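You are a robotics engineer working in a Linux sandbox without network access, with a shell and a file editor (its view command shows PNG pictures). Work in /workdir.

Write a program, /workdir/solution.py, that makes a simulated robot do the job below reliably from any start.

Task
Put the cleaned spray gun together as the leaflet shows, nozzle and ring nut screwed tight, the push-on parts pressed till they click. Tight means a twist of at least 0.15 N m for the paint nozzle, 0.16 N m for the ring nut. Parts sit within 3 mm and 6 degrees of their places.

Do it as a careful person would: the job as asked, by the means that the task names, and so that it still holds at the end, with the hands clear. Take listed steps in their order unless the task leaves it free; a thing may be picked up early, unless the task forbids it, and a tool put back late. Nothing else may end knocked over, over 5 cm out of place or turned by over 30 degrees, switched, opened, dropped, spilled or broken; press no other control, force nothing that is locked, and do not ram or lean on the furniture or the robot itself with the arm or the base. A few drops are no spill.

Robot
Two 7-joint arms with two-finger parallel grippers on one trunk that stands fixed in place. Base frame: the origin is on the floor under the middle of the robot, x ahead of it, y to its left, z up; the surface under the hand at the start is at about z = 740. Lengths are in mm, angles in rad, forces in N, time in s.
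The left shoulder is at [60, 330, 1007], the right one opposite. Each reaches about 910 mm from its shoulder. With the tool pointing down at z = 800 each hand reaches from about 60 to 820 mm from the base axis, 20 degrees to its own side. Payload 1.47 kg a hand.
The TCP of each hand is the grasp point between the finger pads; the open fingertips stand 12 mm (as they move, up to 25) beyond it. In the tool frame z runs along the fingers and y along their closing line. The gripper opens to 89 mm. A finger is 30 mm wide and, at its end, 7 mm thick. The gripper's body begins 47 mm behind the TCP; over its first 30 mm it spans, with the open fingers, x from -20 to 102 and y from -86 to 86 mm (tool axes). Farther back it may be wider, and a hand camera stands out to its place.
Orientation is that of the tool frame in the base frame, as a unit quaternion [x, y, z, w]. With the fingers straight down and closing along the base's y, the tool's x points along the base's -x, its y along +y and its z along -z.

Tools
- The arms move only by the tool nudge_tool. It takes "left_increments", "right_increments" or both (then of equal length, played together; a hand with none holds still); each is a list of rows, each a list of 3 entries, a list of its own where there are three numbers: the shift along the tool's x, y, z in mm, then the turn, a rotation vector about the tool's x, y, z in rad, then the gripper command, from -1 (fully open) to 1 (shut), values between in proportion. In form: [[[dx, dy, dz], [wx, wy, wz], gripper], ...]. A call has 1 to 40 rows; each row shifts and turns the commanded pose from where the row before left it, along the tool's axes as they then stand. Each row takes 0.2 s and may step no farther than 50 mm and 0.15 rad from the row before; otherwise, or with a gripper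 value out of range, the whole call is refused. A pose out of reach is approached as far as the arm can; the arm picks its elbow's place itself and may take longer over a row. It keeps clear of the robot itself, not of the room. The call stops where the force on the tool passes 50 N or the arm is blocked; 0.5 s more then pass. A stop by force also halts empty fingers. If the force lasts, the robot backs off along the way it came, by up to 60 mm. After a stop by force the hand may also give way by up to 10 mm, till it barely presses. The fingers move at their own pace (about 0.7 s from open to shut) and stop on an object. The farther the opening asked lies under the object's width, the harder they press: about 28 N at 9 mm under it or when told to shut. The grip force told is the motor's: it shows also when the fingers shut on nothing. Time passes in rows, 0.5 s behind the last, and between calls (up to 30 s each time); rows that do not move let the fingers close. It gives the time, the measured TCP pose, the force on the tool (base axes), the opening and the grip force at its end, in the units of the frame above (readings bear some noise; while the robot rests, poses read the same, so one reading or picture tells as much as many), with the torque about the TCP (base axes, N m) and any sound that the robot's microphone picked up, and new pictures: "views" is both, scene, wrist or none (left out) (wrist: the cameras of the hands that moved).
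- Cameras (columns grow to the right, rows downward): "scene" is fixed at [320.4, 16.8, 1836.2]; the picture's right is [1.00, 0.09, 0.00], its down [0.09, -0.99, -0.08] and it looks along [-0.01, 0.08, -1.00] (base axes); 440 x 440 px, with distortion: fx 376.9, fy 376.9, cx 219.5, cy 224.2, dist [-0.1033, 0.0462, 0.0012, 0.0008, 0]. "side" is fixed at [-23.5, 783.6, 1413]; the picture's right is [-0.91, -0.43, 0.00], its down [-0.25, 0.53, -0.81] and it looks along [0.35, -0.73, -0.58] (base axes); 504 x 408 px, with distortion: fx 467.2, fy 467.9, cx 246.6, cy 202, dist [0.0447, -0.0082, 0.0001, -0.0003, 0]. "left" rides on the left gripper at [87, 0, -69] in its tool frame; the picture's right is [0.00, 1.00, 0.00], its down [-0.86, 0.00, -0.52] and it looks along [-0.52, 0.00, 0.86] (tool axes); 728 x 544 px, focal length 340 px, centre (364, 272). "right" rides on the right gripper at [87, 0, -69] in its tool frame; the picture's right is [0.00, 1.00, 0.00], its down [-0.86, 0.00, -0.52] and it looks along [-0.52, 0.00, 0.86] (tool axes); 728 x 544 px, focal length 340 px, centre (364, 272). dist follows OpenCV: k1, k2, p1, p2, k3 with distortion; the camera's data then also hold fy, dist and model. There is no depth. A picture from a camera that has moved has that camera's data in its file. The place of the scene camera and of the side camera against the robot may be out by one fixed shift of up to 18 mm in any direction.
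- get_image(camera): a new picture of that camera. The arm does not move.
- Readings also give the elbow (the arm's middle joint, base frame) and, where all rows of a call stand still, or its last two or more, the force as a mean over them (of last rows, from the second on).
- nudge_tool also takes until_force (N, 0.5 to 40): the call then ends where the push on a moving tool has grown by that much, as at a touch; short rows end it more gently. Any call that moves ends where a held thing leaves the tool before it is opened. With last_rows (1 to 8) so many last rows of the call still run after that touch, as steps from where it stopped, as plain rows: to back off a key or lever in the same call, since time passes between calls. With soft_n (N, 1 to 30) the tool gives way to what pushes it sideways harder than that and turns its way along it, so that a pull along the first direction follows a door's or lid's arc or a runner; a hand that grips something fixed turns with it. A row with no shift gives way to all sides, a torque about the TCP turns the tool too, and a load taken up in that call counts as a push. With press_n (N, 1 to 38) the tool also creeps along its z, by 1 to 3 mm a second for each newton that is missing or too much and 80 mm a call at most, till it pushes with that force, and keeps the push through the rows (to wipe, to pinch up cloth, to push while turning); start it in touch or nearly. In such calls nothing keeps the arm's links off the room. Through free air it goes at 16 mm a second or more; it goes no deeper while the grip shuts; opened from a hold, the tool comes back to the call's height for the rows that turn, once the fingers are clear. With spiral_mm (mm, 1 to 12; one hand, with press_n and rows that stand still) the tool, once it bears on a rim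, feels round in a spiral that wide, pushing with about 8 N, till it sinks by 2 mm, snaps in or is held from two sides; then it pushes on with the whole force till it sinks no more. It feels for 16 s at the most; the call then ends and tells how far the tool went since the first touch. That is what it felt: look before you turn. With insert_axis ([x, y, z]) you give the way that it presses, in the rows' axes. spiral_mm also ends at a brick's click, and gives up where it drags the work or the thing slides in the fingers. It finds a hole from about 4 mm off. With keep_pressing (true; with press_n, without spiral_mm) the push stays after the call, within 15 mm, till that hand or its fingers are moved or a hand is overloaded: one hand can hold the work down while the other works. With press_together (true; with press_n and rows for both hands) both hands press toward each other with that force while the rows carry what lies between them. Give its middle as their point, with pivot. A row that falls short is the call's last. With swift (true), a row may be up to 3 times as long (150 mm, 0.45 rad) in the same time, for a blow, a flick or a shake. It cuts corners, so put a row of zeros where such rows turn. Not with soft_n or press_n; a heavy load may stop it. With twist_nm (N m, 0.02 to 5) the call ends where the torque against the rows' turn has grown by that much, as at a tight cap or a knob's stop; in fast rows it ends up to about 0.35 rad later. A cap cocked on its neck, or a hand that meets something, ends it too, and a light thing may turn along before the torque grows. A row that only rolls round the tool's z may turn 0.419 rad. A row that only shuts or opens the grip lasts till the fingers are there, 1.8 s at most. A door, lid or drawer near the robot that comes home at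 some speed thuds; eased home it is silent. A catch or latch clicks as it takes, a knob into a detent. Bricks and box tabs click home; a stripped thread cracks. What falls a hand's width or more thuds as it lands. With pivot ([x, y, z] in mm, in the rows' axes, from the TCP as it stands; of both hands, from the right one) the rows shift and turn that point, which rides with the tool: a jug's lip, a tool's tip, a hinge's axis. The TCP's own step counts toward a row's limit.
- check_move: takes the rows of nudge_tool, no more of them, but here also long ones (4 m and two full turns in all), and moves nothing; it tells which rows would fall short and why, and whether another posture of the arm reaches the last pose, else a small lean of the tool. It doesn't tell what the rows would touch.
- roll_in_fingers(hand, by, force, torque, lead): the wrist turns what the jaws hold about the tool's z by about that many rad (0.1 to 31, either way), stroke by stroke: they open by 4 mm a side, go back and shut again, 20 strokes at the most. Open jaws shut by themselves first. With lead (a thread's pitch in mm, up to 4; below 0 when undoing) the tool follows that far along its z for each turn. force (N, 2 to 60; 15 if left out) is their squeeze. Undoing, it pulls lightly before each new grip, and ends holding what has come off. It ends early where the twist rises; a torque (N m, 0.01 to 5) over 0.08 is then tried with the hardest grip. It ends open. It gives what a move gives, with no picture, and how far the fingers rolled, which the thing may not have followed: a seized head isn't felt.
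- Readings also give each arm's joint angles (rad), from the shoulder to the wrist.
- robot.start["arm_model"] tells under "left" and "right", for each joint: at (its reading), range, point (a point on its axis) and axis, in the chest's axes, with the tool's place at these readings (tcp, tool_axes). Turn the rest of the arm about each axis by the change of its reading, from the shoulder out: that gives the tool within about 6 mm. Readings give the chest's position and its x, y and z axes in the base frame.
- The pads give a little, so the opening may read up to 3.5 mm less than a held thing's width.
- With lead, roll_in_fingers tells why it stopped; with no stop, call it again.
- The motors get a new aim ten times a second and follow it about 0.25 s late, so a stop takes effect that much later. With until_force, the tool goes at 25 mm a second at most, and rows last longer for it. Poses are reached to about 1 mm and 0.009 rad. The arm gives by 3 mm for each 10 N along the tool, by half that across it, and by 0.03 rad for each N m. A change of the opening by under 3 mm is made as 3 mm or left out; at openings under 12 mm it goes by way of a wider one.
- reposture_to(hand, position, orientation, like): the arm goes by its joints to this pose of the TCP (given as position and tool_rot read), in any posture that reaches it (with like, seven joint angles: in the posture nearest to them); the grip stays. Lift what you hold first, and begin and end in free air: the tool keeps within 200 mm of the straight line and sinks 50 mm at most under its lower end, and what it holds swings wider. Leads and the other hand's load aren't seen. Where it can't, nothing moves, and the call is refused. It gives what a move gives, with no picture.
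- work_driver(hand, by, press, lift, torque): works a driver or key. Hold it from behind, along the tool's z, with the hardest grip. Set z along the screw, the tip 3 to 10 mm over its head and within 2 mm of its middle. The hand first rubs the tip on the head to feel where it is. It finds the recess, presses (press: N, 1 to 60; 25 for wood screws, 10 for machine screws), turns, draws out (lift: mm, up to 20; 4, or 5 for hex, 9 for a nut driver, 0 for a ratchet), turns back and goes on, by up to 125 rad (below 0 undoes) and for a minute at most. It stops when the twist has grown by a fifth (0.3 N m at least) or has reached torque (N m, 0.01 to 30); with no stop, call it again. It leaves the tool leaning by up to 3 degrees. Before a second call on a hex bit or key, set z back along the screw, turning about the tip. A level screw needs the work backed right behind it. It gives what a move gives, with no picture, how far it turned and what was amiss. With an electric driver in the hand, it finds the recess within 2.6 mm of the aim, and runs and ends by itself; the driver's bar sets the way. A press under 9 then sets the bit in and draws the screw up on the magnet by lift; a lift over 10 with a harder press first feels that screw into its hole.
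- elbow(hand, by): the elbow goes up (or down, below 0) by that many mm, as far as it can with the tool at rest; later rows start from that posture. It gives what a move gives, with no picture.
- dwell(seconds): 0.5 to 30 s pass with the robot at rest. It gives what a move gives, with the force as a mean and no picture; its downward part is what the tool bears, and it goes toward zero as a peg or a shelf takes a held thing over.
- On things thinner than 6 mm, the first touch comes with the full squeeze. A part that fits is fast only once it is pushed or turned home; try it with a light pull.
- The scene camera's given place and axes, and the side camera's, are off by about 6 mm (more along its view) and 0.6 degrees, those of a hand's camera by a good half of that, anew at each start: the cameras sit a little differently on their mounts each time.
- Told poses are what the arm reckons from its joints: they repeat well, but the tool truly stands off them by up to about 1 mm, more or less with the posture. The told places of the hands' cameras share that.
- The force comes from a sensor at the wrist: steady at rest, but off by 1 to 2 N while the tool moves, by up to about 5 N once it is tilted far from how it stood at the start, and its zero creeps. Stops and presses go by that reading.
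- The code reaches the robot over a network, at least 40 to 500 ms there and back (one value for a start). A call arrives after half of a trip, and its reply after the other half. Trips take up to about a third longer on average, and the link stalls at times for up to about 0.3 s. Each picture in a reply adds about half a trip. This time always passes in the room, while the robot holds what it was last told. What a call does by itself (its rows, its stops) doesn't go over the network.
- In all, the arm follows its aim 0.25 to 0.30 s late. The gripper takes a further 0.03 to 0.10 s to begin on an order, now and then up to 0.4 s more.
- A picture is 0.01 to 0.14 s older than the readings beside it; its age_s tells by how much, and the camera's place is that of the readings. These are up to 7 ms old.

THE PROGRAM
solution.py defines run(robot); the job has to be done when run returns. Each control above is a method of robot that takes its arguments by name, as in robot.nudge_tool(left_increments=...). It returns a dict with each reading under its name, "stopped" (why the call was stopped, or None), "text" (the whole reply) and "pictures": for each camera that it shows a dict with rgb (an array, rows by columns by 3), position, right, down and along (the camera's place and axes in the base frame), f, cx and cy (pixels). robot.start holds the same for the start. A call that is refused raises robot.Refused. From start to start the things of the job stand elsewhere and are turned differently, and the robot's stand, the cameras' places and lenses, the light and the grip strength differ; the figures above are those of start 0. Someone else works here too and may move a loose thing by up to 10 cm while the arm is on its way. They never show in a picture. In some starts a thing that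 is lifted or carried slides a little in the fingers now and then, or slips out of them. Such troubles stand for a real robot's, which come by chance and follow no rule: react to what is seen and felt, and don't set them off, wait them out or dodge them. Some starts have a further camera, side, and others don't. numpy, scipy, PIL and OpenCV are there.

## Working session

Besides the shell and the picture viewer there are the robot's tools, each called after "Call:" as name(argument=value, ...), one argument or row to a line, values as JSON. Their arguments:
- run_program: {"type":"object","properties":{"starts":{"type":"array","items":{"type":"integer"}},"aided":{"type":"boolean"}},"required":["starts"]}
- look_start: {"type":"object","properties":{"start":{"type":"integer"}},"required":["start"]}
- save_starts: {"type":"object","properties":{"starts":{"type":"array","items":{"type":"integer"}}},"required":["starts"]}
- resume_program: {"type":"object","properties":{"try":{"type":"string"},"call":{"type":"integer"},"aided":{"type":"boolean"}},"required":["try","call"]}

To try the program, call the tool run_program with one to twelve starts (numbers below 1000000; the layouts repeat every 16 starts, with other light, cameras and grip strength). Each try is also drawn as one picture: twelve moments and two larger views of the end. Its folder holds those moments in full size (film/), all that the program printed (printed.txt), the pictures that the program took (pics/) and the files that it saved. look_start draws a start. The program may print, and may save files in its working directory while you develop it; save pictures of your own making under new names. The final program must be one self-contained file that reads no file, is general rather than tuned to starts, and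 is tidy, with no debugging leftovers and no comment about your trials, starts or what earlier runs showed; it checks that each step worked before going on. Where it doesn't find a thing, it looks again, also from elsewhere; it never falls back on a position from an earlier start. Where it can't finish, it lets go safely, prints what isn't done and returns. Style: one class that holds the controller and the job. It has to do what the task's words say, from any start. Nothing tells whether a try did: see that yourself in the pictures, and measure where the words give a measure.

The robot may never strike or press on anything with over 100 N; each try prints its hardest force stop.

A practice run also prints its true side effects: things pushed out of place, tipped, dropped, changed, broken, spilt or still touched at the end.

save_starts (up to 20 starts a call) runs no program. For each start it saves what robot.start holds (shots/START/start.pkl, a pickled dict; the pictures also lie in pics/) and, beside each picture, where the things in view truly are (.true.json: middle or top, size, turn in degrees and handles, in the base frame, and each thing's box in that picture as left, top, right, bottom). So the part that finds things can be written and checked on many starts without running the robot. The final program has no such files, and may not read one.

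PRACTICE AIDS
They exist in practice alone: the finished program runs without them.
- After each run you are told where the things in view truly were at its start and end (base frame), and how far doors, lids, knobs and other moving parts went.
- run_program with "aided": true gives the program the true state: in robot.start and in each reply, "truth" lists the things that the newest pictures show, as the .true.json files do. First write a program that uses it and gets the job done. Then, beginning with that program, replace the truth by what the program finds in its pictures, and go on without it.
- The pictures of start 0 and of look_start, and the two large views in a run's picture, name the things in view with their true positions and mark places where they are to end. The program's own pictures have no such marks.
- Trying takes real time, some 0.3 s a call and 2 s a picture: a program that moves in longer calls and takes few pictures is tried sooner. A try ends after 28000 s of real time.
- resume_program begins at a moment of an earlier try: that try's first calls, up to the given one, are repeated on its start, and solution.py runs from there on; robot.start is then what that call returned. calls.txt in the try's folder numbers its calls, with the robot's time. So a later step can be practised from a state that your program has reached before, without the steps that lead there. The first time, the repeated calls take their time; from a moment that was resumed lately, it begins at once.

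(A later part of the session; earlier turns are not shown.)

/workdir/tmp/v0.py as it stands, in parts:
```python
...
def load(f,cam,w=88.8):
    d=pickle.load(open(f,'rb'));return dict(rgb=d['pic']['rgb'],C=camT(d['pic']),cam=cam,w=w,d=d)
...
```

```bash
cd /workdir; ls -la; ls src tmp runs; cat src/a_geometry.py
```

```text
total 56
drwxr-xr-x  9 agent agent 4096 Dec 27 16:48 .
drwxr-xr-x 22 root  root  4096 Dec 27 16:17 ..
drwxr-xr-x  2 agent agent 4096 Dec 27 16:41 __pycache__
-rw-r--r--  1 agent agent 4922 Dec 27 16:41 base.py
-rw-r--r--  1 agent agent 1555 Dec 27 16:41 dev0.py
-rw-r--r--  1 agent agent 2534 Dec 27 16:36 lib.py
drwxr-xr-x  2 agent agent 4096 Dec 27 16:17 pics
drwxr-xr-x  7 agent agent 4096 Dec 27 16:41 runs
drwxr-xr-x 18 agent agent 4096 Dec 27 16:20 shots
-rw-r--r--  1 agent agent 3130 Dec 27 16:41 solution.py
drwxr-xr-x  2 agent agent 4096 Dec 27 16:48 src
drwxr-xr-x  3 agent agent 4096 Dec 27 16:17 start0
drwxr-xr-x  2 agent agent 4096 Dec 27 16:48 tmp
runs:
002_start0
003_start0
004_start0
005_start3
006_start3

src:
a_geometry.py
b_models.py
c_vision.py

tmp:
a.png
b.png
crop.py
grid.py
gunfit.py
gunfit2.py
gunfit3.py
gunp.pkl
gunp3.pkl
handview.py
mont.py
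ortho.py
parts.py
scene0.png
scene1.png
scene2.png
scene3.png
sideview.py
t1.py
v0.py
import cv2
import numpy as np
from scipy.spatial.transform import Rotation

inv = np.linalg.inv
norm = np.linalg.norm
radians = np.radians
UP = np.array([0.0, 0.0, 1.0])
OPEN = 88.8


# ---------------------------------------------------------------- poses

def frame(position=(0, 0, 0), turn=(0, 0, 0)):
    """A 4 x 4 pose from a position and a rotation vector."""
    pose = np.eye(4)
    pose[:3, :3] = Rotation.from_rotvec(np.array(turn, float)).as_matrix()
    pose[:3, 3] = position
    return pose


def apply(pose, points):
    return np.asarray(points, float) @ pose[:3, :3].T + pose[:3, 3]


def turn_of(pose):
    return Rotation.from_matrix(pose[:3, :3]).as_rotvec()


def shifted(pose, by):
    return frame(by) @ pose


def wrap(angle, period=2 * np.pi):
    return (angle + period / 2) % period - period / 2


def angle_between(a, b):
    return np.arctan2(norm(np.cross(a, b)), np.dot(a, b))


def swing(a, b):
    """The shortest rotation vector that takes direction a to direction b."""
    axis = np.cross(a, b)
    if norm(axis) < 1e-9:
        return np.array([angle_between(a, b), 0.0, 0.0])
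    return axis / norm(axis) * angle_between(a, b)


def pointing_down(position, azimuth, lean=0.0):
    """A tool pose with the camera on the side of the azimuth; a positive lean raises the camera."""
    return frame(position, (0, 0, azimuth)) @ frame(turn=(np.pi, 0, 0)) @ frame(turn=(0, lean, 0))


def lean_and_azimuth(tool):
    lean = swing(-UP, tool[:3, 2])
    side = (frame(turn=-lean) @ tool)[:3, 0]
    return lean, np.arctan2(side[1], side[0])


# ---------------------------------------------------------------- solids
# A shape is a list of solids, each (kind, pose, figures).

def turned(*profile, at=np.eye(4)):
    """A solid of revolution; its (radius, height) corners run out along the foot and up the outside."""
    return "turned", at, np.array(profile, float)


def block(low, high, at=np.eye(4)):
    return "block", at, np.array([low, high], float)


def rod(radius, low, high, at=np.eye(4)):
    return turned((0, low), (radius, low), (radius, high), (0, high), at=at)


def placed(shape, pose):
    return [(kind, pose @ at, figures) for kind, at, figures in shape]


def turned_edges(profile, eye, step):
    """Corner circles and side contours: points, tangents, outward offsets and whether they bound the view."""
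    runs = np.roll(profile, -1, 0) - profile
    normals = np.stack([runs[:, 1], -runs[:, 0]], 1) / norm(runs, axis=1)[:, None]
    for (r, z), run, normal, before in zip(profile, runs, normals, np.roll(normals, 1, 0)):
        if r > 0:
            a = np.linspace(0, 2 * np.pi, int(2 * np.pi * r / step) + 4, endpoint=False)
            radial = np.stack([np.cos(a), np.sin(a), 0 * a], 1)
            points = r * radial + z * UP
            faces = [n[0] * radial + n[1] * UP for n in (normal, before)]
            facing = [((eye - points) * face).sum(1) for face in faces]
            yield points, np.cross(UP, radial), faces[0] + faces[1], facing[0] * facing[1] < 0
        count = int(norm(run) / step)
        if run[1] > 0 and count:
            grazing = (r - normal[1] * (eye[2] - z) / normal[0]) / max(norm(eye[:2]), 1e-6)
            for side in (-1, 1) if abs(grazing) < 1 else ():
                a = np.arctan2(eye[1], eye[0]) + side * np.arccos(grazing)
                plane = np.array([[np.cos(a), np.sin(a), 0], UP])
                along = (np.arange(count)[:, None] + 0.5) / count
                yield (((r, z) + along * run) @ plane, np.tile(run @ plane / norm(run), (count, 1)),
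                       np.tile(normal @ plane, (count, 1)), np.ones(count, bool))


def block_edges(corners, eye, step):
    axes = np.eye(3)
    for i, j, k in ((0, 1, 2), (1, 2, 0), (2, 0, 1)):
        count = int(np.ptp(corners[:, i]) / step)
        for a, b in ((0, 0), (0, 1), (1, 0), (1, 1)):
            points = np.outer(np.linspace(*corners[:, i], count + 2)[1:-1], axes[i])
            points += corners[a, j] * axes[j] + corners[b, k] * axes[k]
            faces = (2 * a - 1) * axes[j], (2 * b - 1) * axes[k]
            yield (points, np.tile(axes[i], (count, 1)), np.tile(faces[0] + faces[1], (count, 1)),
                   ((eye - points) @ faces[0]) * ((eye - points) @ faces[1]) < 0)


def hidden(shape, points, eye):
    """Which of the points the shape hides from the eye."""
    hit = np.zeros(len(points), bool)
    for kind, at, figures in shape:
        start = (points - at[:3, 3]) @ at[:3, :3]
        ray = (eye - points) @ at[:3, :3]
        with np.errstate(all="ignore"):
            if kind == "block":
                t = (figures[:, None] - start) / ray
                enter, leave = t.min(0).max(1), t.max(0).min(1)
                hit |= (leave > np.maximum(enter, 0)) & (enter < 1)
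                continue
            a, b, c = [(p[:, :2] * q[:, :2]).sum(1) for p, q in ((ray, ray), (ray, start), (start, start))]
            for (r0, z0), (r1, z1) in zip(figures, np.roll(figures, -1, 0)):
                if z0 == z1:
                    t = (z0 - start[:, 2]) / ray[:, 2]
                    radius = np.sqrt(a * t * t + 2 * b * t + c)
                    hit |= (t > 0) & (t < 1) & ((radius - r0) * (radius - r1) < 0)
                elif r0 or r1:
                    slope = (r1 - r0) / (z1 - z0)
                    u, v = r0 + slope * (start[:, 2] - z0), slope * ray[:, 2]
                    root = np.sqrt((b - u * v) ** 2 - (a - v * v) * (c - u * u))
                    for t in (u * v - b + np.array([-root, root])) / (a - v * v):
                        z = start[:, 2] + t * ray[:, 2]
                        hit |= (t > 0) & (t < 1) & ((z - z0) * (z - z1) < 0)
    return hit


def edges(shape, eye, step):
    """The shape's edges as seen from the eye: points, tangents and whether they are contours."""
    found = []
    for kind, at, figures in shape:
        local_eye = (eye - at[:3, 3]) @ at[:3, :3]
        for points, tangents, outward, contour in (turned_edges if kind == "turned" else block_edges)(
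                figures, local_eye, step):
            found.append((apply(at, points), tangents @ at[:3, :3].T, outward @ at[:3, :3].T, contour))
    points, tangents, outward, contour = map(np.concatenate, zip(*found))
    seen = ~hidden(shape, points + 0.1 * outward, eye)
    return points[seen], tangents[seen], contour[seen]


def bounds(kind, figures):
    if kind == "block":
        return figures
    radius = figures[:, 0].max()
    return np.array([[-radius, -radius, figures[:, 1].min()], [radius, radius, figures[:, 1].max()]])


def distance(shape, points, limit=40.0):
    """How near the points come to the shape, up to a limit; turned solids count as full cylinders."""
    nearest = limit
    middle = (points.min(0) + points.max(0)) / 2
    spread = norm(np.ptp(points, axis=0)) / 2
    for kind, at, figures in shape:
        low, high = bounds(kind, figures)
        probe = (middle - at[:3, 3]) @ at[:3, :3]
        if norm(probe - np.clip(probe, low, high)) > spread + nearest:
            continue
        gaps = abs((points - at[:3, 3]) @ at[:3, :3] - (low + high) / 2)
        if kind == "turned":
            gaps = np.stack([np.hypot(gaps[:, 0], gaps[:, 1]) - high[0], gaps[:, 2] - (high[2] - low[2]) / 2], 1)
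        else:
            gaps -= (high - low) / 2
        nearest = min(nearest, (norm(np.maximum(gaps, 0), axis=1) + np.minimum(gaps.max(1), 0)).min())
    return nearest


def surface(shape, step):
    """Points all over the shape's outside."""
    found = []
    for kind, at, figures in shape:
        low, high = bounds(kind, figures)
        axes = [np.linspace(a, b, int(np.ceil((b - a) / step)) + 1) for a, b in zip(low, high)]
        points = np.stack(np.meshgrid(*axes), -1).reshape(-1, 3)
        points = points[((points == low) | (points == high)).any(1)]
        if kind == "turned":
            points[:, :2] *= (high[0] / np.maximum(norm(points[:, :2], axis=1), high[0]))[:, None]
        found.append(apply(at, points))
    return np.vstack(found)


# ---------------------------------------------------------------- the hand

def fingertip(width):
    """How far the fingertips stand beyond the TCP; they swing on links of 55 mm."""
    return np.sqrt(55.0 ** 2 - (width / 2 - 8.9) ** 2) - 30.0


def fingers(width, margin=0.0):
    """Pads, their backs and the links, in the tool frame."""
    tip, pad = fingertip(width), width / 2
    blocks = [((-15, pad, tip - 46), (15, pad + 8, tip)), ((-12, pad, tip - 46), (12, pad + 15, tip - 8)),
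              ((-16, pad - 6, -50), (16, pad + 24, tip - 40)), ((-8, pad, -80), (8, 0.75 * pad + 56, tip - 58))]
    return [block(np.subtract(low, margin), np.add(high, margin), frame(turn=(0, 0, side)))
            for low, high in blocks for side in (0, np.pi)]


HAND = [block((-23, -54, -75), (38, 54, -47)), block((-38, -52, -175), (40, 52, -75)),
        block((-58, -18, -124), (-30, 18, -79)), block((40, -6, -128), (90, 6, -92)),
        block((-14, -14, -28), (14, 14, 0), frame((87, 0, -69), (0, -0.543, 0))),
        rod(58, -250, -165), rod(125, -300, -195)]
```

```bash
cd /workdir; cat src/b_models.py; cat src/c_vision.py
```

```text
# ---------------------------------------------------------------- the gun, its bench and its parts
# Gun frame: on the table under the barrel, z up the barrel, y from the grip to the filter housing.

CUP_AXIS = frame((0, 0, 100), (np.pi / 2, 0, 0))
GUN = [
    turned((0, 24), (20.6, 24), (20.6, 125), (11, 125), (11, 134.4), (10.4, 135), (7.6, 135), (7.6, 106), (0, 106)),
    turned((0, 47), (17, 47), (17, 75), (14.6, 75), (14.6, 84.2), (13.1, 84.2), (13.1, 48), (0, 48),
           at=frame((0, 60, 0))),
    turned((0, 52.5), (11.9, 52.5), (11.9, 69.8), (4, 69.8), (4, 78.8), (3.1, 79.7), (0, 79.7), at=frame((-56, 0, 0))),
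    turned((0, 18), (11, 18), (11, 61.8), (29, 61.8), (32, 65), (32, 71.9), (19.9, 71.9), (19.9, 84), (6.5, 84),
           (5.3, 82.8), (5.3, 70), (0, 70), at=CUP_AXIS),
] + [rod(3.4, 15, 15.5, frame((x, y, 0))) for x in (-33, 33) for y in (-138, 88)]
GUN_REST = [block((-45, -150, 0), (45, 100, 15)), block((-50, -8, 50), (-19, 8, 68)), block((-10, 19, 36), (10, 46, 56)),
            block((-14, -135, 22), (14, -19, 62)), block((-9, -95, 62), (9, -19, 72))]
MATS = [block((-185, 110, 0), (120, 320, 6)), block((-180, -335, 0), (95, -205, 6))]
HOLDERS = [block((-167, 188, 0), (-133, 222, 38)), rod(4, 0, 24, frame((-150, 140, 0))),
           rod(14, 0, 15, frame((-150, 280, 0))), block((12, -286, 0), (84, -268, 26)),
           block((-73, -239, 0), (-49, -231, 23)), block((-73, -314, 0), (-49, -306, 23)),
           block((-160, -285, 0), (-128, -263, 20))]
NEIGHBOURS = [block((-180, 455, 0), (85, 545, 8)), block((-3, 462, 0), (73, 538, 75)),
              block((-96, 469, 0), (-34, 531, 37)), block((-164, 481, 0), (-126, 519, 31)),
              block((-190, 595, 0), (90, 900, 20)), block((-190, 685, 0), (90, 900, 200)),
              block((0, 490, 0), (100, 950, 330), frame((140, 0, 0), (0, radians(36), 0))),
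              block((200, 490, 0), (350, 950, 100))]
TABLE = [block((-232, -400, -50), (450, 950, 0))]

# Each part stands on z = 0 of its own frame, the end that goes on first at the bottom.
#   seat: its pose on the gun;  lead: how far above the seat it is clear of everything;
#   width and reach: the diameter gripped, and how near to the part's foot the fingertips go.
PARTS = {
    "fan knob": dict(
        shape=[turned((4.3, 0), (11.6, 0), (11.6, 14.5), (9.6, 17), (0, 17), (0, 11), (4.3, 11))],
        seat=frame((-56, 0, 70)), lead=10, width=23.5, reach=5, fit="push"),
    "air filter": dict(
        shape=[rod(12, 0, 42)],
        seat=frame((0, 60, 48)), lead=37, width=24, reach=30, fit="drop"),
    "filter cover": dict(
        shape=[turned((15.3, 0), (19, 0), (19, 18.5), (16.8, 21), (0, 21), (0, 17), (15.3, 17))],
        seat=frame((0, 60, 75)), lead=15, width=38, reach=7, fit="push"),
    "valve spring": dict(
        shape=[turned((4.8, 0), (6.3, 0), (6.3, 36), (4.8, 36))],
        seat=frame((0, 0, 106)), lead=29, width=12.6, reach=24, fit="drop"),
    "valve stem": dict(
        shape=[turned((0, 0), (2.6, 0), (3.5, 1), (3.5, 24), (6.3, 24), (6.3, 33), (2, 33), (2, 49), (0, 51))],
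        seat=frame((0, 0, 118)), lead=24, width=12.6, reach=22, fit="drop"),
    "nozzle seal": dict(
        shape=[turned((11.6, 0.5), (12.4, 0), (15, 0), (15.8, 0.8), (15.8, 3.2), (15, 4), (12.4, 4), (11.6, 3.2))],
        seat=frame((0, 0, 125)), lead=44, width=31.5, reach=-3.5, fit="drop"),
    "paint nozzle": dict(
        shape=[turned((11.3, 0), (14.7, 0), (14.7, 16), (9.5, 23), (9.5, 27), (4.2, 33), (4.2, 42), (0, 42), (0, 15),
                      (11.3, 15))],
        seat=frame((0, 0, 129)), lead=40, width=29.4, reach=3, fit="screw"),
    "air baffle": dict(
        shape=[turned((16.7, 0), (20.5, 0), (20.5, 12), (16.7, 12))],
        seat=frame((0, 0, 125)), lead=46, width=41, reach=3, fit="drop"),
    "air cap": dict(
        shape=[turned((16.5, 0), (20.3, 0), (20.3, 4), (17.8, 4), (17.8, 30), (6, 30), (6, 26), (16.5, 26)),
               block((10, -4.5, 30), (17, 4.5, 42)), block((-17, -4.5, 30), (-10, 4.5, 42))],
        seat=frame((0, 0, 137), (0, 0, np.pi / 2)), lead=34, width=35.6, reach=14, fit="drop"),
    "ring nut": dict(
        shape=[turned((22, 0), (26.8, 0), (26.8, 25), (26.2, 25), (26.2, 29), (18.5, 29), (18.5, 25), (22, 25))],
        seat=frame((0, 0, 116)), lead=63, width=53.5, reach=8, fit="screw"),
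    "cup gasket": dict(
        shape=[turned((20.5, 0), (29, 0), (29, 5), (20.5, 5))],
        seat=CUP_AXIS @ frame((0, 0, 72)), lead=12, width=58, reach=0, fit="push"),
    "suction tube": dict(
        shape=[turned((3.5, 0), (5, 0), (5, 100), (3.5, 100))],
        seat=CUP_AXIS @ frame((0, 0, 71)), lead=13, width=10, reach=0, fit="push"),
    "tube strainer": dict(
        shape=[turned((5.3, 0), (10.5, 0), (10.5, 24), (7, 28), (0, 28), (0, 12), (5.3, 12))],
        seat=CUP_AXIS @ frame((0, 0, 159)), lead=12, width=21, reach=0, fit="push"),
}


# ---------------------------------------------------------------- pictures
# A view is a dict: the picture, the camera's pose, and what may hide things in it.

def told_pose(picture):
    axes = np.array([picture["right"], picture["down"], picture["along"]]).T
    return frame(picture["position"], Rotation.from_matrix(axes).as_rotvec())


def make_view(picture, correction, mount, width):
    rgb = np.asarray(picture["rgb"], np.float32)
    soft = cv2.GaussianBlur(rgb, (0, 0), 1.0)
    gx, gy = cv2.Sobel(soft, -1, 1, 0) / 8, cv2.Sobel(soft, -1, 0, 1) / 8
    power = (gx * gx + gy * gy).sum(2)
    floor = 1.5 + 2 * np.sqrt(np.median(power))
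    lines = np.dstack([(gx * gx - gy * gy).sum(2), 2 * (gx * gy).sum(2)]) / (np.sqrt(power)[..., None] + floor) ** 2
    told = told_pose(picture)
    tool = told @ inv(mount)
    return dict(rgb=cv2.GaussianBlur(rgb, (0, 0), 0.6), lines=lines.astype(np.float32), floor=floor,
                told=told, pose=told @ correction, tool=tool, fingers=placed(fingers(width, 0.7), tool),
                f=picture["f"], centre=np.array([picture["cx"], picture["cy"]]) - 0.5)


def project(view, points):
    """Pixels and depths of points."""
    local = (points - view["pose"][:3, 3]) @ view["pose"][:3, :3]
    return local[..., :2] / np.maximum(local[..., 2:], 1.0) * view["f"] + view["centre"], local[..., 2]


def sample(image, pixels):
    flat = pixels.reshape(-1, pixels.shape[-2], 2).astype(np.float32)
    values = cv2.remap(image, flat[..., 0], flat[..., 1], cv2.INTER_LINEAR, borderMode=cv2.BORDER_CONSTANT)
    return values.reshape(pixels.shape[:-1] + image.shape[2:])


def in_sight(view, points, cover=(), border=5):
    pixels, depth = project(view, points)
    size = np.array(view["rgb"].shape[1::-1])
    inside = (pixels > border).all(1) & (pixels < size - border).all(1) & (depth > 20)
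    inside[inside] = ~hidden(view["fingers"] + list(cover), points[inside], view["pose"][:3, 3])
    return inside


def outline(view, shape, cover=(), spacing=2.5):
    """The visible edges of a placed shape: points, pixels, normals in the picture and weights."""
    eye = view["pose"][:3, 3]
    points, tangents, contour = edges(shape, eye, spacing * norm(shape[0][1][:3, 3] - eye) / view["f"])
    keep = in_sight(view, points, cover)
    points, tangents, contour = points[keep], tangents[keep], contour[keep]
    pixels, depth = project(view, points)
    along = (project(view, points + 0.1 * tangents)[0] - pixels) * (10 * depth / view["f"])[:, None]
    length = np.maximum(norm(along, axis=1), 1e-9)
    normals = np.stack([along[:, 1], -along[:, 0]], 1) / length[:, None]
    return points, pixels, normals, np.minimum(length, 1) * np.where(contour, 1.0, 0.4)


def agreement(view, pixels, normals, weights):
    """How well the picture's edges run along the given ones, from -1 to 1."""
    wanted = np.stack([normals[:, 0] ** 2 - normals[:, 1] ** 2, 2 * normals[:, 0] * normals[:, 1]], 1)
    return (sample(view["lines"], pixels) * wanted).sum(-1) @ weights / (weights.sum() + 2)


def best_shift(view, pixels, normals, weights, reach):
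    """The shift of an outline, in pixels, that suits the picture best, and the agreement there."""
    steps = np.arange(-reach, reach + 1, 1.0 if reach < 12 else 1.5)
    shifts = np.stack(np.meshgrid(steps, steps), -1).reshape(-1, 2)
    scores = agreement(view, pixels + shifts[:, None], normals, weights)
    return shifts[scores.argmax()], scores.max()


def nearest_edges(view, pixels, normals, reach):
    """For each outline pixel, the offset of the picture's edge along its normal and how clear that edge is."""
    offsets = np.arange(-reach - 1, reach + 1.01, 0.25)
    across = pixels[:, None] + offsets[:, None] * normals[:, None]
    along = normals[:, None, ::-1] * (1, -1)
    colours = sum(sample(view["rgb"], across + k * along) for k in (-1, 0, 1)) / 3
    slope = norm(colours[:, 6:] - colours[:, :-6], axis=2)
    before, here, after, offsets = slope[:, :-2], slope[:, 1:-1], slope[:, 2:], offsets[4:-4]
    merit = ((here > before) & (here >= after)) * np.sqrt(here) * np.exp(-0.5 * (offsets / (0.6 * reach)) ** 2)
    best = np.arange(len(pixels)), merit.argmax(1)
    bend = np.minimum(before[best] - 2 * here[best] + after[best], -1e-6)
    offset = offsets[best[1]] + 0.25 * np.clip(0.5 * (before[best] - after[best]) / bend, -1, 1)
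    return offset, np.clip(here[best] / view["floor"] / 5 - 0.25, 0, 1) * (merit[best] > 0)


def fit(shape, pose, views, leeway, cover=(), reaches=(4, 3, 2, 1.5, 1.5), axes=np.eye(3), expected=None):
    """Move a shape's pose till its edges lie on those in the views.

    leeway: how far, along and about the axes, the pose may plausibly lie from the expected one (mm, rad).
    """
    expected = pose if expected is None else expected
    middle = np.mean([apply(at, bounds(kind, figures).mean(0)) for kind, at, figures in shape[:1]], 0)
    stiffness = 1 / np.array(leeway, float) ** 2
    for reach in reaches:
        centre = apply(pose, middle)
        rows, misses, weights = [], [], []
        for view in views:
            points, pixels, normals, weight = outline(view, placed(shape, pose), cover)
            if len(points) < 8:
                continue
            offset, clearness = nearest_edges(view, pixels, normals, reach)
            camera = view["pose"][:3, :3]
            depth = project(view, points)[1][:, None]
            pull = (view["f"] * normals @ camera[:, :2].T
                    - np.outer(((pixels - view["centre"]) * normals).sum(1), camera[:, 2])) / depth
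            rows.append(np.hstack([pull @ axes, np.cross(points - centre, pull) @ axes]))
            misses.append(offset)
            weights.append(weight * clearness)
        if not rows:
            break
        rows, misses, weights = np.vstack(rows), np.concatenate(misses), np.concatenate(weights)
        gone = np.concatenate([(centre - apply(expected, middle)) @ axes, turn_of(pose @ inv(expected)) @ axes])
        change = np.zeros(6)
        for _ in range(5):
            trust = weights / (1 + ((misses - rows @ change) / (0.3 * reach)) ** 2) / (0.5 + 0.5 * reach)
            change = np.linalg.solve(rows.T @ (rows * trust[:, None]) + np.diag(stiffness),
                                     rows.T @ (trust * misses) - stiffness * gone)
        pose = frame(centre + axes @ change[:3], axes @ change[3:]) @ shifted(pose, -centre)
    return pose


def support(shape, pose, views, cover=()):
    """The agreement of a placed shape with the views, and how much outline that rests on."""
    total = amount = 0.0
    for view in views:
        _, pixels, normals, weights = outline(view, placed(shape, pose), cover)
        if len(pixels):
            total += agreement(view, pixels, normals, weights) * weights.sum()
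            amount += weights.sum()
    return total / max(amount, 1e-9), amount


def slide(shape, pose, view, reach, plane=UP, cover=()):
    """Slide a shape, square to a direction, to where its outline suits the view best."""
    points, pixels, normals, weights = outline(view, placed(shape, pose), cover, 4.0)
    if len(points) < 6:
        return pose, -1.0
    shift, score = best_shift(view, pixels, normals, weights, reach)
    centre, eye = points.mean(0), view["pose"][:3, 3]
    ray = view["pose"][:3, :3] @ np.append((project(view, centre)[0] + shift - view["centre"]) / view["f"], 1)
    return shifted(pose, eye + ray * ((centre - eye) @ plane) / (ray @ plane) - centre), score
```

```bash
cd /workdir; cat base.py dev0.py; cat tmp/t1.py; cat tmp/grid.py tmp/crop.py
```

```text
import cv2
import numpy as np
from scipy.spatial.transform import Rotation

HANDS = ("left", "right")
UP = np.array([0.0, 0.0, 1.0])
OPEN = 88.8
inv = np.linalg.inv
norm = np.linalg.norm


def frame(position=(0, 0, 0), turn=(0, 0, 0)):
    """A 4 x 4 pose from a position and a rotation vector."""
    T = np.eye(4)
    T[:3, :3] = Rotation.from_rotvec(np.array(turn, float)).as_matrix()
    T[:3, 3] = position
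    return T


def apply(T, points):
    return np.asarray(points, float) @ T[:3, :3].T + T[:3, 3]


def turn_of(T):
    return Rotation.from_matrix(T[:3, :3]).as_rotvec()


def shifted(T, by):
    return frame(by) @ T


def wrap(angle):
    return (angle + np.pi) % (2 * np.pi) - np.pi


def swing(a, b):
    """The shortest rotation vector that takes direction a to direction b."""
    axis = np.cross(a, b)
    if norm(axis) < 1e-9:
        return np.zeros(3) if np.dot(a, b) > 0 else np.array([np.pi, 0.0, 0.0])
    return axis / norm(axis) * np.arctan2(norm(axis), np.dot(a, b))


def pointing_down(position, azimuth, lean=0.0):
    """A tool pose with the camera towards the azimuth, raised by leaning the tool."""
    return frame(position, (0, 0, azimuth)) @ frame(turn=(np.pi, 0, 0)) @ frame(turn=(0, lean, 0))


def lean_and_azimuth(T):
    lean = swing(-UP, T[:3, 2])
    x = (frame(turn=-lean) @ T)[:3, 0]
    return lean, np.arctan2(x[1], x[0])


def fingertip(width):
    """How far the fingertips stand beyond the TCP; they swing on 55 mm links."""
    return np.sqrt(55.0 ** 2 - (width / 2 - 8.9) ** 2) - 30.0


class Arms:
    def __init__(self, robot):
        self.robot = robot
        self.reading = dict(robot.start)
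        self.aim = {hand: self.tool(hand) for hand in HANDS}
        self.opening = {hand: OPEN for hand in HANDS}

    def tool(self, hand):
        return frame(self.reading[hand + "_position"], Rotation.from_quat(self.reading[hand + "_tool_rot"]).as_rotvec())

    def width(self, hand):
        return self.reading[hand + "_grip_width"]

    def force(self, hand):
        return np.array(self.reading[hand + "_contact_force"])

    def call(self, name, **arguments):
        reply = getattr(self.robot, name)(**arguments)
        self.reading.update(reply)
        return reply

    def bearing(self, hand, T):
        shoulder = self.robot.start["arm_model"][hand]["point"][0]
        wrist = apply(T, (0, 0, -247))
        return np.arctan2(wrist[1] - shoulder[1], wrist[0] - shoulder[0])

    def rows(self, hand, waypoints, step=45.0, turn_step=0.14):
        """Rows through the waypoints, turning the way round that keeps the wrist off its stop."""
        sense = np.sign(self.robot.start["arm_model"][hand]["axis"][6][2])
        wrist = sense * self.reading[hand + "_joint angles"][6]
        grip = float(np.clip(1 - 2 * self.opening[hand] / OPEN, -1, 1))
        rows, at = [], self.aim[hand]
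        for goal in waypoints:
            start = at
            (lean0, azimuth0), (lean1, azimuth1) = lean_and_azimuth(start), lean_and_azimuth(goal)
            swept = self.bearing(hand, goal) - self.bearing(hand, start)
            turn = wrap(azimuth1 - azimuth0)
            if abs(turn) > 0.3:
                turn = wrap(wrist + turn - swept) - wrist + swept
            wrist += turn - swept
            shift = goal[:3, 3] - start[:3, 3]
            count = int(np.ceil(max(norm(shift) / step, (abs(turn) + norm(lean1 - lean0)) / turn_step, 0.5)))
            for t in np.arange(1, count + 1) / count:
                to = frame(start[:3, 3] + t * shift, lean0 + t * (lean1 - lean0))
                to = to @ pointing_down((0, 0, 0), azimuth0 + t * turn)
                change = inv(at) @ to
                rows.append([change[:3, 3].tolist(), turn_of(change).tolist(), grip])
                at = to
        return rows

    def reachable(self, hand, waypoints):
        rows = self.rows(hand, waypoints, 150.0, 0.5)
        try:
            text = self.robot.check_move(**{hand + "_increments": rows})["text"]
        except self.robot.Refused as e:
            text = str(e)
        self.why = text
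        return "every row is in reach" in text

    def move(self, hand, waypoints, step=45.0, **options):
        rows = self.rows(hand, waypoints, step)
        for first in range(0, len(rows), 40):
            reply = self.call("nudge_tool", **{hand + "_increments": rows[first:first + 40]}, **options)
            if reply["stopped"]:
                break
        goal, tool = waypoints[-1], self.tool(hand)
        miss = inv(goal) @ tool
        arrived = not reply["stopped"] and norm(miss[:3, 3]) < 3 and norm(turn_of(miss)) < 0.04
        self.aim[hand] = goal if arrived else tool
        return arrived

    def grip(self, hand, width):
        self.opening[hand] = width
        self.call("nudge_tool", **{hand + "_increments": [[[0, 0, 0], [0, 0, 0], float(np.clip(1 - 2 * width / OPEN, -1, 1))]]})
        return self.width(hand)
from base import *
import os,pickle,sys
np.set_printoptions(suppress=True,precision=2,linewidth=170)
rad=np.radians
class D(Arms):
    def snap(s,h,name):
        r=s.robot.get_image(camera=h); p=r['pictures'][h]
        os.makedirs('my',exist_ok=True)
        pickle.dump(dict(pic=p,truth=r.get('truth'),reading={k:v for k,v in s.reading.items() if k not in('pictures','truth')}),open(f'my/{name}.pkl','wb'))
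        cv2.imwrite(f'my/{name}.png',p['rgb'][:,:,::-1]); return r
    def move(s,h,w,*a,**k):
        ok=super().move(h,w,*a,**k)
        print('move',h,ok,w[-1][:3,3],s.tool(h)[:3,3]-w[-1][:3,3],turn_of(inv(w[-1])@s.tool(h))*1000,s.force(h),s.reading['stopped'] or '',s.reading[h+'_joint angles'] if not ok else '')
        return ok
    def grip(s,h,w):
        r=super().grip(h,w); print('grip',w,r,s.reading[h+'_grasp_force'],s.force(h)); return r
def box_points(lo,hi,step=8):
    g=np.stack(np.meshgrid(*[np.linspace(a,b,int(np.ceil((b-a)/step))+1) for a,b in zip(lo,hi)]),-1).reshape(-1,3)
    return g[((g==lo)|(g==hi)).any(1)]
def hand_points(w):
    t=fingertip(w)
    P=[box_points((-16,w/2,t-45),(16,w/2+10,t)),box_points((-20,0,-75),(20,max(55,w/2+42),t-50)),box_points((70,0,-100),(112,16,-58)),box_points((-38,0,-150),(38,52,-72))]
    P=np.vstack(P);return np.vstack([P,P*[1,-1,1]])
def clear(T,w,cyl):
    X=apply(T,hand_points(w));c=np.array(cyl)
    d=np.hypot(X[:,None,0]-c[:,0],X[:,None,1]-c[:,1])-c[:,2];e=X[:,None,2]-c[:,3]
    return np.where((d<0)&(e<0),np.maximum(d,e),np.hypot(np.maximum(d,0),np.maximum(e,0))).min()
import sys,pickle,time
exec(open('src/a_geometry.py').read()+open('src/b_models.py').read()+open('src/c_vision.py').read())
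np.set_printoptions(suppress=True,precision=2,linewidth=170)
MOUNT=np.eye(4);MOUNT[:3,:3]=Rotation.from_matrix(np.array([[0,1,0],[-0.856,0,-0.517],[-0.517,0,0.856]]).T).as_matrix();MOUNT[:3,3]=[87,0,-69]
for h in('right','left'):
  for i in range(0,12,1):
    d=pickle.load(open(f'runs/004_start0/my/c{h}{i}.pkl','rb'))
    t=time.time()
    v=make_view(d['pic'],np.eye(4),MOUNT,88.8)
    G=frame((425,60,740))
    G1,s=slide(GUN,G,v,24,cover=placed(GUN_REST,G))
    G2=fit(GUN,G1,[v],[10,10,10,.03,.03,.03],placed(GUN_REST,G1),(6,4,3,2,1.5,1.5))
    D=inv(v['pose'])@G@inv(G2)@v['pose']
    tool=frame(d['pos'],Rotation.from_quat(d['rot']).as_rotvec())
    print(h,round(s,2),np.round(support(GUN,G2,[v],placed(GUN_REST,G2)),2),D[:3,3],turn_of(D)*1000,round(time.time()-t,2),(inv(tool)@v['told'])[:3,3],turn_of(inv(MOUNT)@inv(tool)@v['told'])*1000)
import sys,cv2,numpy as np
# grid.py out cols scale [rot] files...
out,cols,scale=sys.argv[1],int(sys.argv[2]),float(sys.argv[3])
fs=sys.argv[4:]; rot=False
if fs[0]=='rot': rot=True; fs=fs[1:]
ims=[]
for f in fs:
    im=cv2.imread(f)
    if rot: im=im[::-1,::-1].copy()
    im=cv2.resize(im,None,fx=scale,fy=scale,interpolation=cv2.INTER_CUBIC if scale>1 else cv2.INTER_AREA)
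    cv2.putText(im,f.split('/')[-1][:-4],(5,18),0,0.55,(0,255,255),2)
    ims.append(im)
H=max(i.shape[0] for i in ims);W=max(i.shape[1] for i in ims)
ims=[cv2.copyMakeBorder(i,0,H-i.shape[0],0,W-i.shape[1],0) for i in ims]
while len(ims)%cols: ims.append(np.zeros_like(ims[0]))
cv2.imwrite(out,np.vstack([np.hstack(ims[i:i+cols]) for i in range(0,len(ims),cols)]))
import sys,cv2,numpy as np
# crop.py out cols scale file:x0,y0,x1,y1[:r] ...
out,cols,scale=sys.argv[1],int(sys.argv[2]),float(sys.argv[3])
ims=[]
for a in sys.argv[4:]:
    p=a.split(':'); im=cv2.imread(p[0])
    if len(p)>2: im=im[::-1,::-1]
    x0,y0,x1,y1=map(int,p[1].split(','))
    im=cv2.resize(im[y0:y1,x0:x1],None,fx=scale,fy=scale,interpolation=cv2.INTER_CUBIC)
    cv2.putText(im,p[0].split('/')[-1][:-4],(5,18),0,0.55,(0,255,255),2)
    ims.append(im)
H=max(i.shape[0] for i in ims);W=max(i.shape[1] for i in ims)
ims=[cv2.copyMakeBorder(i,0,H-i.shape[0],0,W-i.shape[1],0) for i in ims]
while len(ims)%cols: ims.append(np.zeros_like(ims[0]))
cv2.imwrite(out,np.vstack([np.hstack(ims[i:i+cols]) for i in range(0,len(ims),cols)]))
```

View /workdir/start0/pics/000_scene.png

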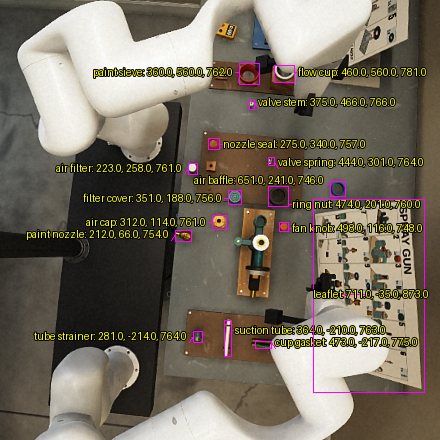

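```bash
cd /workdir; cat solution.py; ls runs/006_start3/my runs/003_start0/my runs/004_start0/my| head -200 | tr '\n' ' '; python3 -c "
import json
for t in json.load(open('shots/0/pics/000_scene.true.json')) if __import__('os').path.exists('shots/0/pics/000_scene.true.json') else []: print(t)
"; ls shots/0 shots/0/*
```

```text
import sys; sys.path.insert(0,'/workdir')
from dev0 import *
def run(robot):
    sys.stdout=open('log.txt','w',buffering=1)
    j=D(robot)
    T={t['name']:t for t in robot.start['truth']}
    G=np.array([475,-40,0.])
    j.move('right',[pointing_down([400,-300,1050],0.5,0.54)]); j.snap('right','s_r0');print(j.reading['right_joint angles'])
    j.move('left',[pointing_down([400,300,1050],0,0.54)]); j.snap('left','s_l0');print(j.reading['left_joint angles'])
    for k,(x,y) in enumerate([(-120,560),(50,500),(50,300),(-120,300),(-120,100),(50,100)]):
        j.move('left',[pointing_down(G+[x,y,960 if y>400 else 925],0,0.54)]); j.snap('left',f's_l{k+1}')
    j.move('left',[pointing_down([400,400,1000],0)])
    for k,(x,y) in enumerate([(-120,-220),(50,-220)]):
        j.move('right',[pointing_down(G+[x,y,925],0,0.54)]); j.snap('right',f's_r{k+1}')
    R=np.array([[0,0,-1],np.cross([0,1,0],[0,0,-1]),[0,1,0]]).T
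    j.move('right',[pointing_down([450,-200,1050],2.5)])
    j.call('reposture_to',hand='right',position=[520,-110,1080],orientation=Rotation.from_matrix(R).as_quat().tolist(),like=[-0.164, 0.133, 0.101, 2.138, 1.518, 1.607, 0.873])
    C=np.array([520,-179,993.])
    h='left'
    for w in(88,40,10):
        j.opening[h]=w
        j.move(h,[pointing_down(C+[0,230,-40],rad(90))]);j.grip(h,w);j.snap('right',f'hand_x{w}')
    j.move(h,[pointing_down(C+[0,230,-40],0)]);j.snap('right',f'hand_y')
    for n,w in [('fan knob',24),('air filter',24),('filter cover',38),('valve spring',13),('valve stem',13),('nozzle seal',31),('air baffle',41),('air cap',36),('ring nut',54),('paint nozzle',29)]:
        t=T[n];p=np.array(t['centre']);f,top=t['foot_top_z'];s=n.split()[1]
        print('==',n)
        zt={'knob':f+6,'filter':top-14,'cover':f+9,'spring':top-12,'stem':f+22,'seal':f-1,'baffle':f+4,'cap':f+20,'nut':f+14,'nozzle':f+6}[s]
        z=zt+fingertip(w)
        cyl=[(*o['centre'][:2],o['size'][0]/2,o['foot_top_z'][1]) for m,o in T.items() if m!=n and m!='leaflet']
        cyl+=[(G[0],G[1],22,876),(G[0],G[1]+60,18,825),(G[0]-56,G[1],13,820),(G[0],G[1]-40,14,852),(G[0],G[1]-70,33,873),(G[0]-150,G[1]+220,22,780),(G[0]+35,G[1]+500,50,815)]
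        az=rad(np.arange(-130,131,10))+j.bearing(h,pointing_down(p,0))
        if s=='nozzle': az=[rad(t['yaw']-90),rad(t['yaw']+90)];print(az)
        a=max(az,key=lambda a:min(15,clear(pointing_down([p[0],p[1],z],a),w+20,cyl))+np.cos(a-rad(120)))
        print(np.degrees(a),clear(pointing_down([p[0],p[1],z],a),w+20,cyl))
        P=lambda z:pointing_down([p[0],p[1],z],a)
        j.opening[h]=w+20
        j.move(h,[P(1000),P(z+60)]); j.snap(h,s+'_a')
        j.move(h,[P(z)],step=20,until_force=4); j.snap(h,s+'_b')
        j.grip(h,w-2);j.grip(h,w-5);j.grip(h,0); j.snap(h,s+'_c')
        j.move(h,[P(1000)])
        j.move(h,[pointing_down(C+[0,150,35],rad(90))]); j.snap('right',s+'_side'); j.snap(h,s+'_d')
        j.move(h,[pointing_down(C+[0,160,135],rad(90))]); j.snap('right',s+'_below')
        print('width',j.width(h))
        j.move(h,[P(1020),P(z+10)]);j.move(h,[P(z-2)],step=3,until_force=2)
        j.grip(h,w+20)
        j.move(h,[P(1000)])
runs/003_start0/my: baffle0.pkl baffle0.png cap0.pkl cap0.png cover0.pkl cover0.png filter0.pkl filter0.png g0.pkl g0.png g1.pkl g1.png g2.pkl g2.png g3.pkl g3.png g4.pkl g4.png g5.pkl g5.png g6.pkl g6.png g7.pkl g7.png g8.pkl g8.png gasket0.pkl gasket0.png gasket1.pkl gasket1.png knob0.pkl knob0.png nozzle0.pkl nozzle0.png nut0.pkl nut0.png seal0.pkl seal0.png spring0.pkl spring0.png stem0.pkl stem0.png strainer0.pkl strainer0.png strainer1.pkl strainer1.png tube0.pkl tube0.png tube1.pkl tube1.png  runs/004_start0/my: cleft0.pkl cleft0.png cleft1.pkl cleft1.png cleft10.pkl cleft10.png cleft11.pkl cleft11.png cleft2.pkl cleft2.png cleft3.pkl cleft3.png cleft4.pkl cleft4.png cleft5.pkl cleft5.png cleft6.pkl cleft6.png cleft7.pkl cleft7.png cleft8.pkl cleft8.png cleft9.pkl cleft9.png cright0.pkl cright0.png cright1.pkl cright1.png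 cright10.pkl cright10.png cright11.pkl cright11.png cright2.pkl cright2.png cright3.pkl cright3.png cright4.pkl cright4.png cright5.pkl cright5.png cright6.pkl cright6.png cright7.pkl cright7.png cright8.pkl cright8.png cright9.pkl cright9.png f-0.5.pkl f-0.5.png f-1.pkl f-1.png f0.5.pkl f0.5.png f0.75.pkl f0.75.png f0.pkl f0.png f1.pkl f1.png  runs/006_start3/my: baffle_a.pkl baffle_a.png baffle_b.pkl baffle_b.png baffle_below.pkl baffle_below.png baffle_c.pkl baffle_c.png baffle_d.pkl baffle_d.png baffle_side.pkl baffle_side.png cap_a.pkl cap_a.png cap_b.pkl cap_b.png cap_below.pkl cap_below.png cap_c.pkl cap_c.png cap_d.pkl cap_d.png cap_side.pkl cap_side.png cover_a.pkl cover_a.png cover_b.pkl cover_b.png cover_below.pkl cover_below.png cover_c.pkl cover_c.png cover_d.pkl cover_d.png cover_side.pkl cover_side.png filter_a.pkl filter_a.png filter_b.pkl filter_b.png filter_below.pkl filter_below.png filter_c.pkl filter_c.png filter_d.pkl filter_d.png filter_side.pkl filter_side.png hand_x10.pkl hand_x10.png hand_x40.pkl hand_x40.png hand_x88.pkl hand_x88.png hand_y.pkl hand_y.png knob_a.pkl knob_a.png knob_b.pkl knob_b.png knob_below.pkl knob_below.png knob_c.pkl knob_c.png knob_d.pkl knob_d.png knob_side.pkl knob_side.png nozzle_a.pkl nozzle_a.png nozzle_b.pkl nozzle_b.png nozzle_below.pkl nozzle_below.png nozzle_c.pkl nozzle_c.png nozzle_d.pkl nozzle_d.png nozzle_side.pkl nozzle_side.png nut_a.pkl nut_a.png nut_b.pkl nut_b.png nut_below.pkl time_s
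things
shots/0/start.pkl

shots/0:
pics
start.pkl

shots/0/pics:
000_left.json
000_left.png
000_left.true.json
000_right.json
000_right.png
000_right.true.json
000_scene.json
000_scene.png
000_scene.true.json
000_side.json
000_side.png
000_side.true.json
```

```bash
cd /workdir; d=runs/006_start3/my; python3 tmp/grid.py tmp/a.png 3 0.62 rot $d/s_l1.png $d/s_l3.png $d/s_l4.png $d/s_l6.png $d/s_r1.png $d/s_r2.png $d/knob_d.png $d/stem_d.png $d/nut_d.png; python3 tmp/grid.py tmp/b.png 2 0.9 runs/003_start0/my/g3.png runs/003_start0/my/g5.png runs/003_start0/my/g6.png runs/003_start0/my/g8.png
```

```text
(no output)
```

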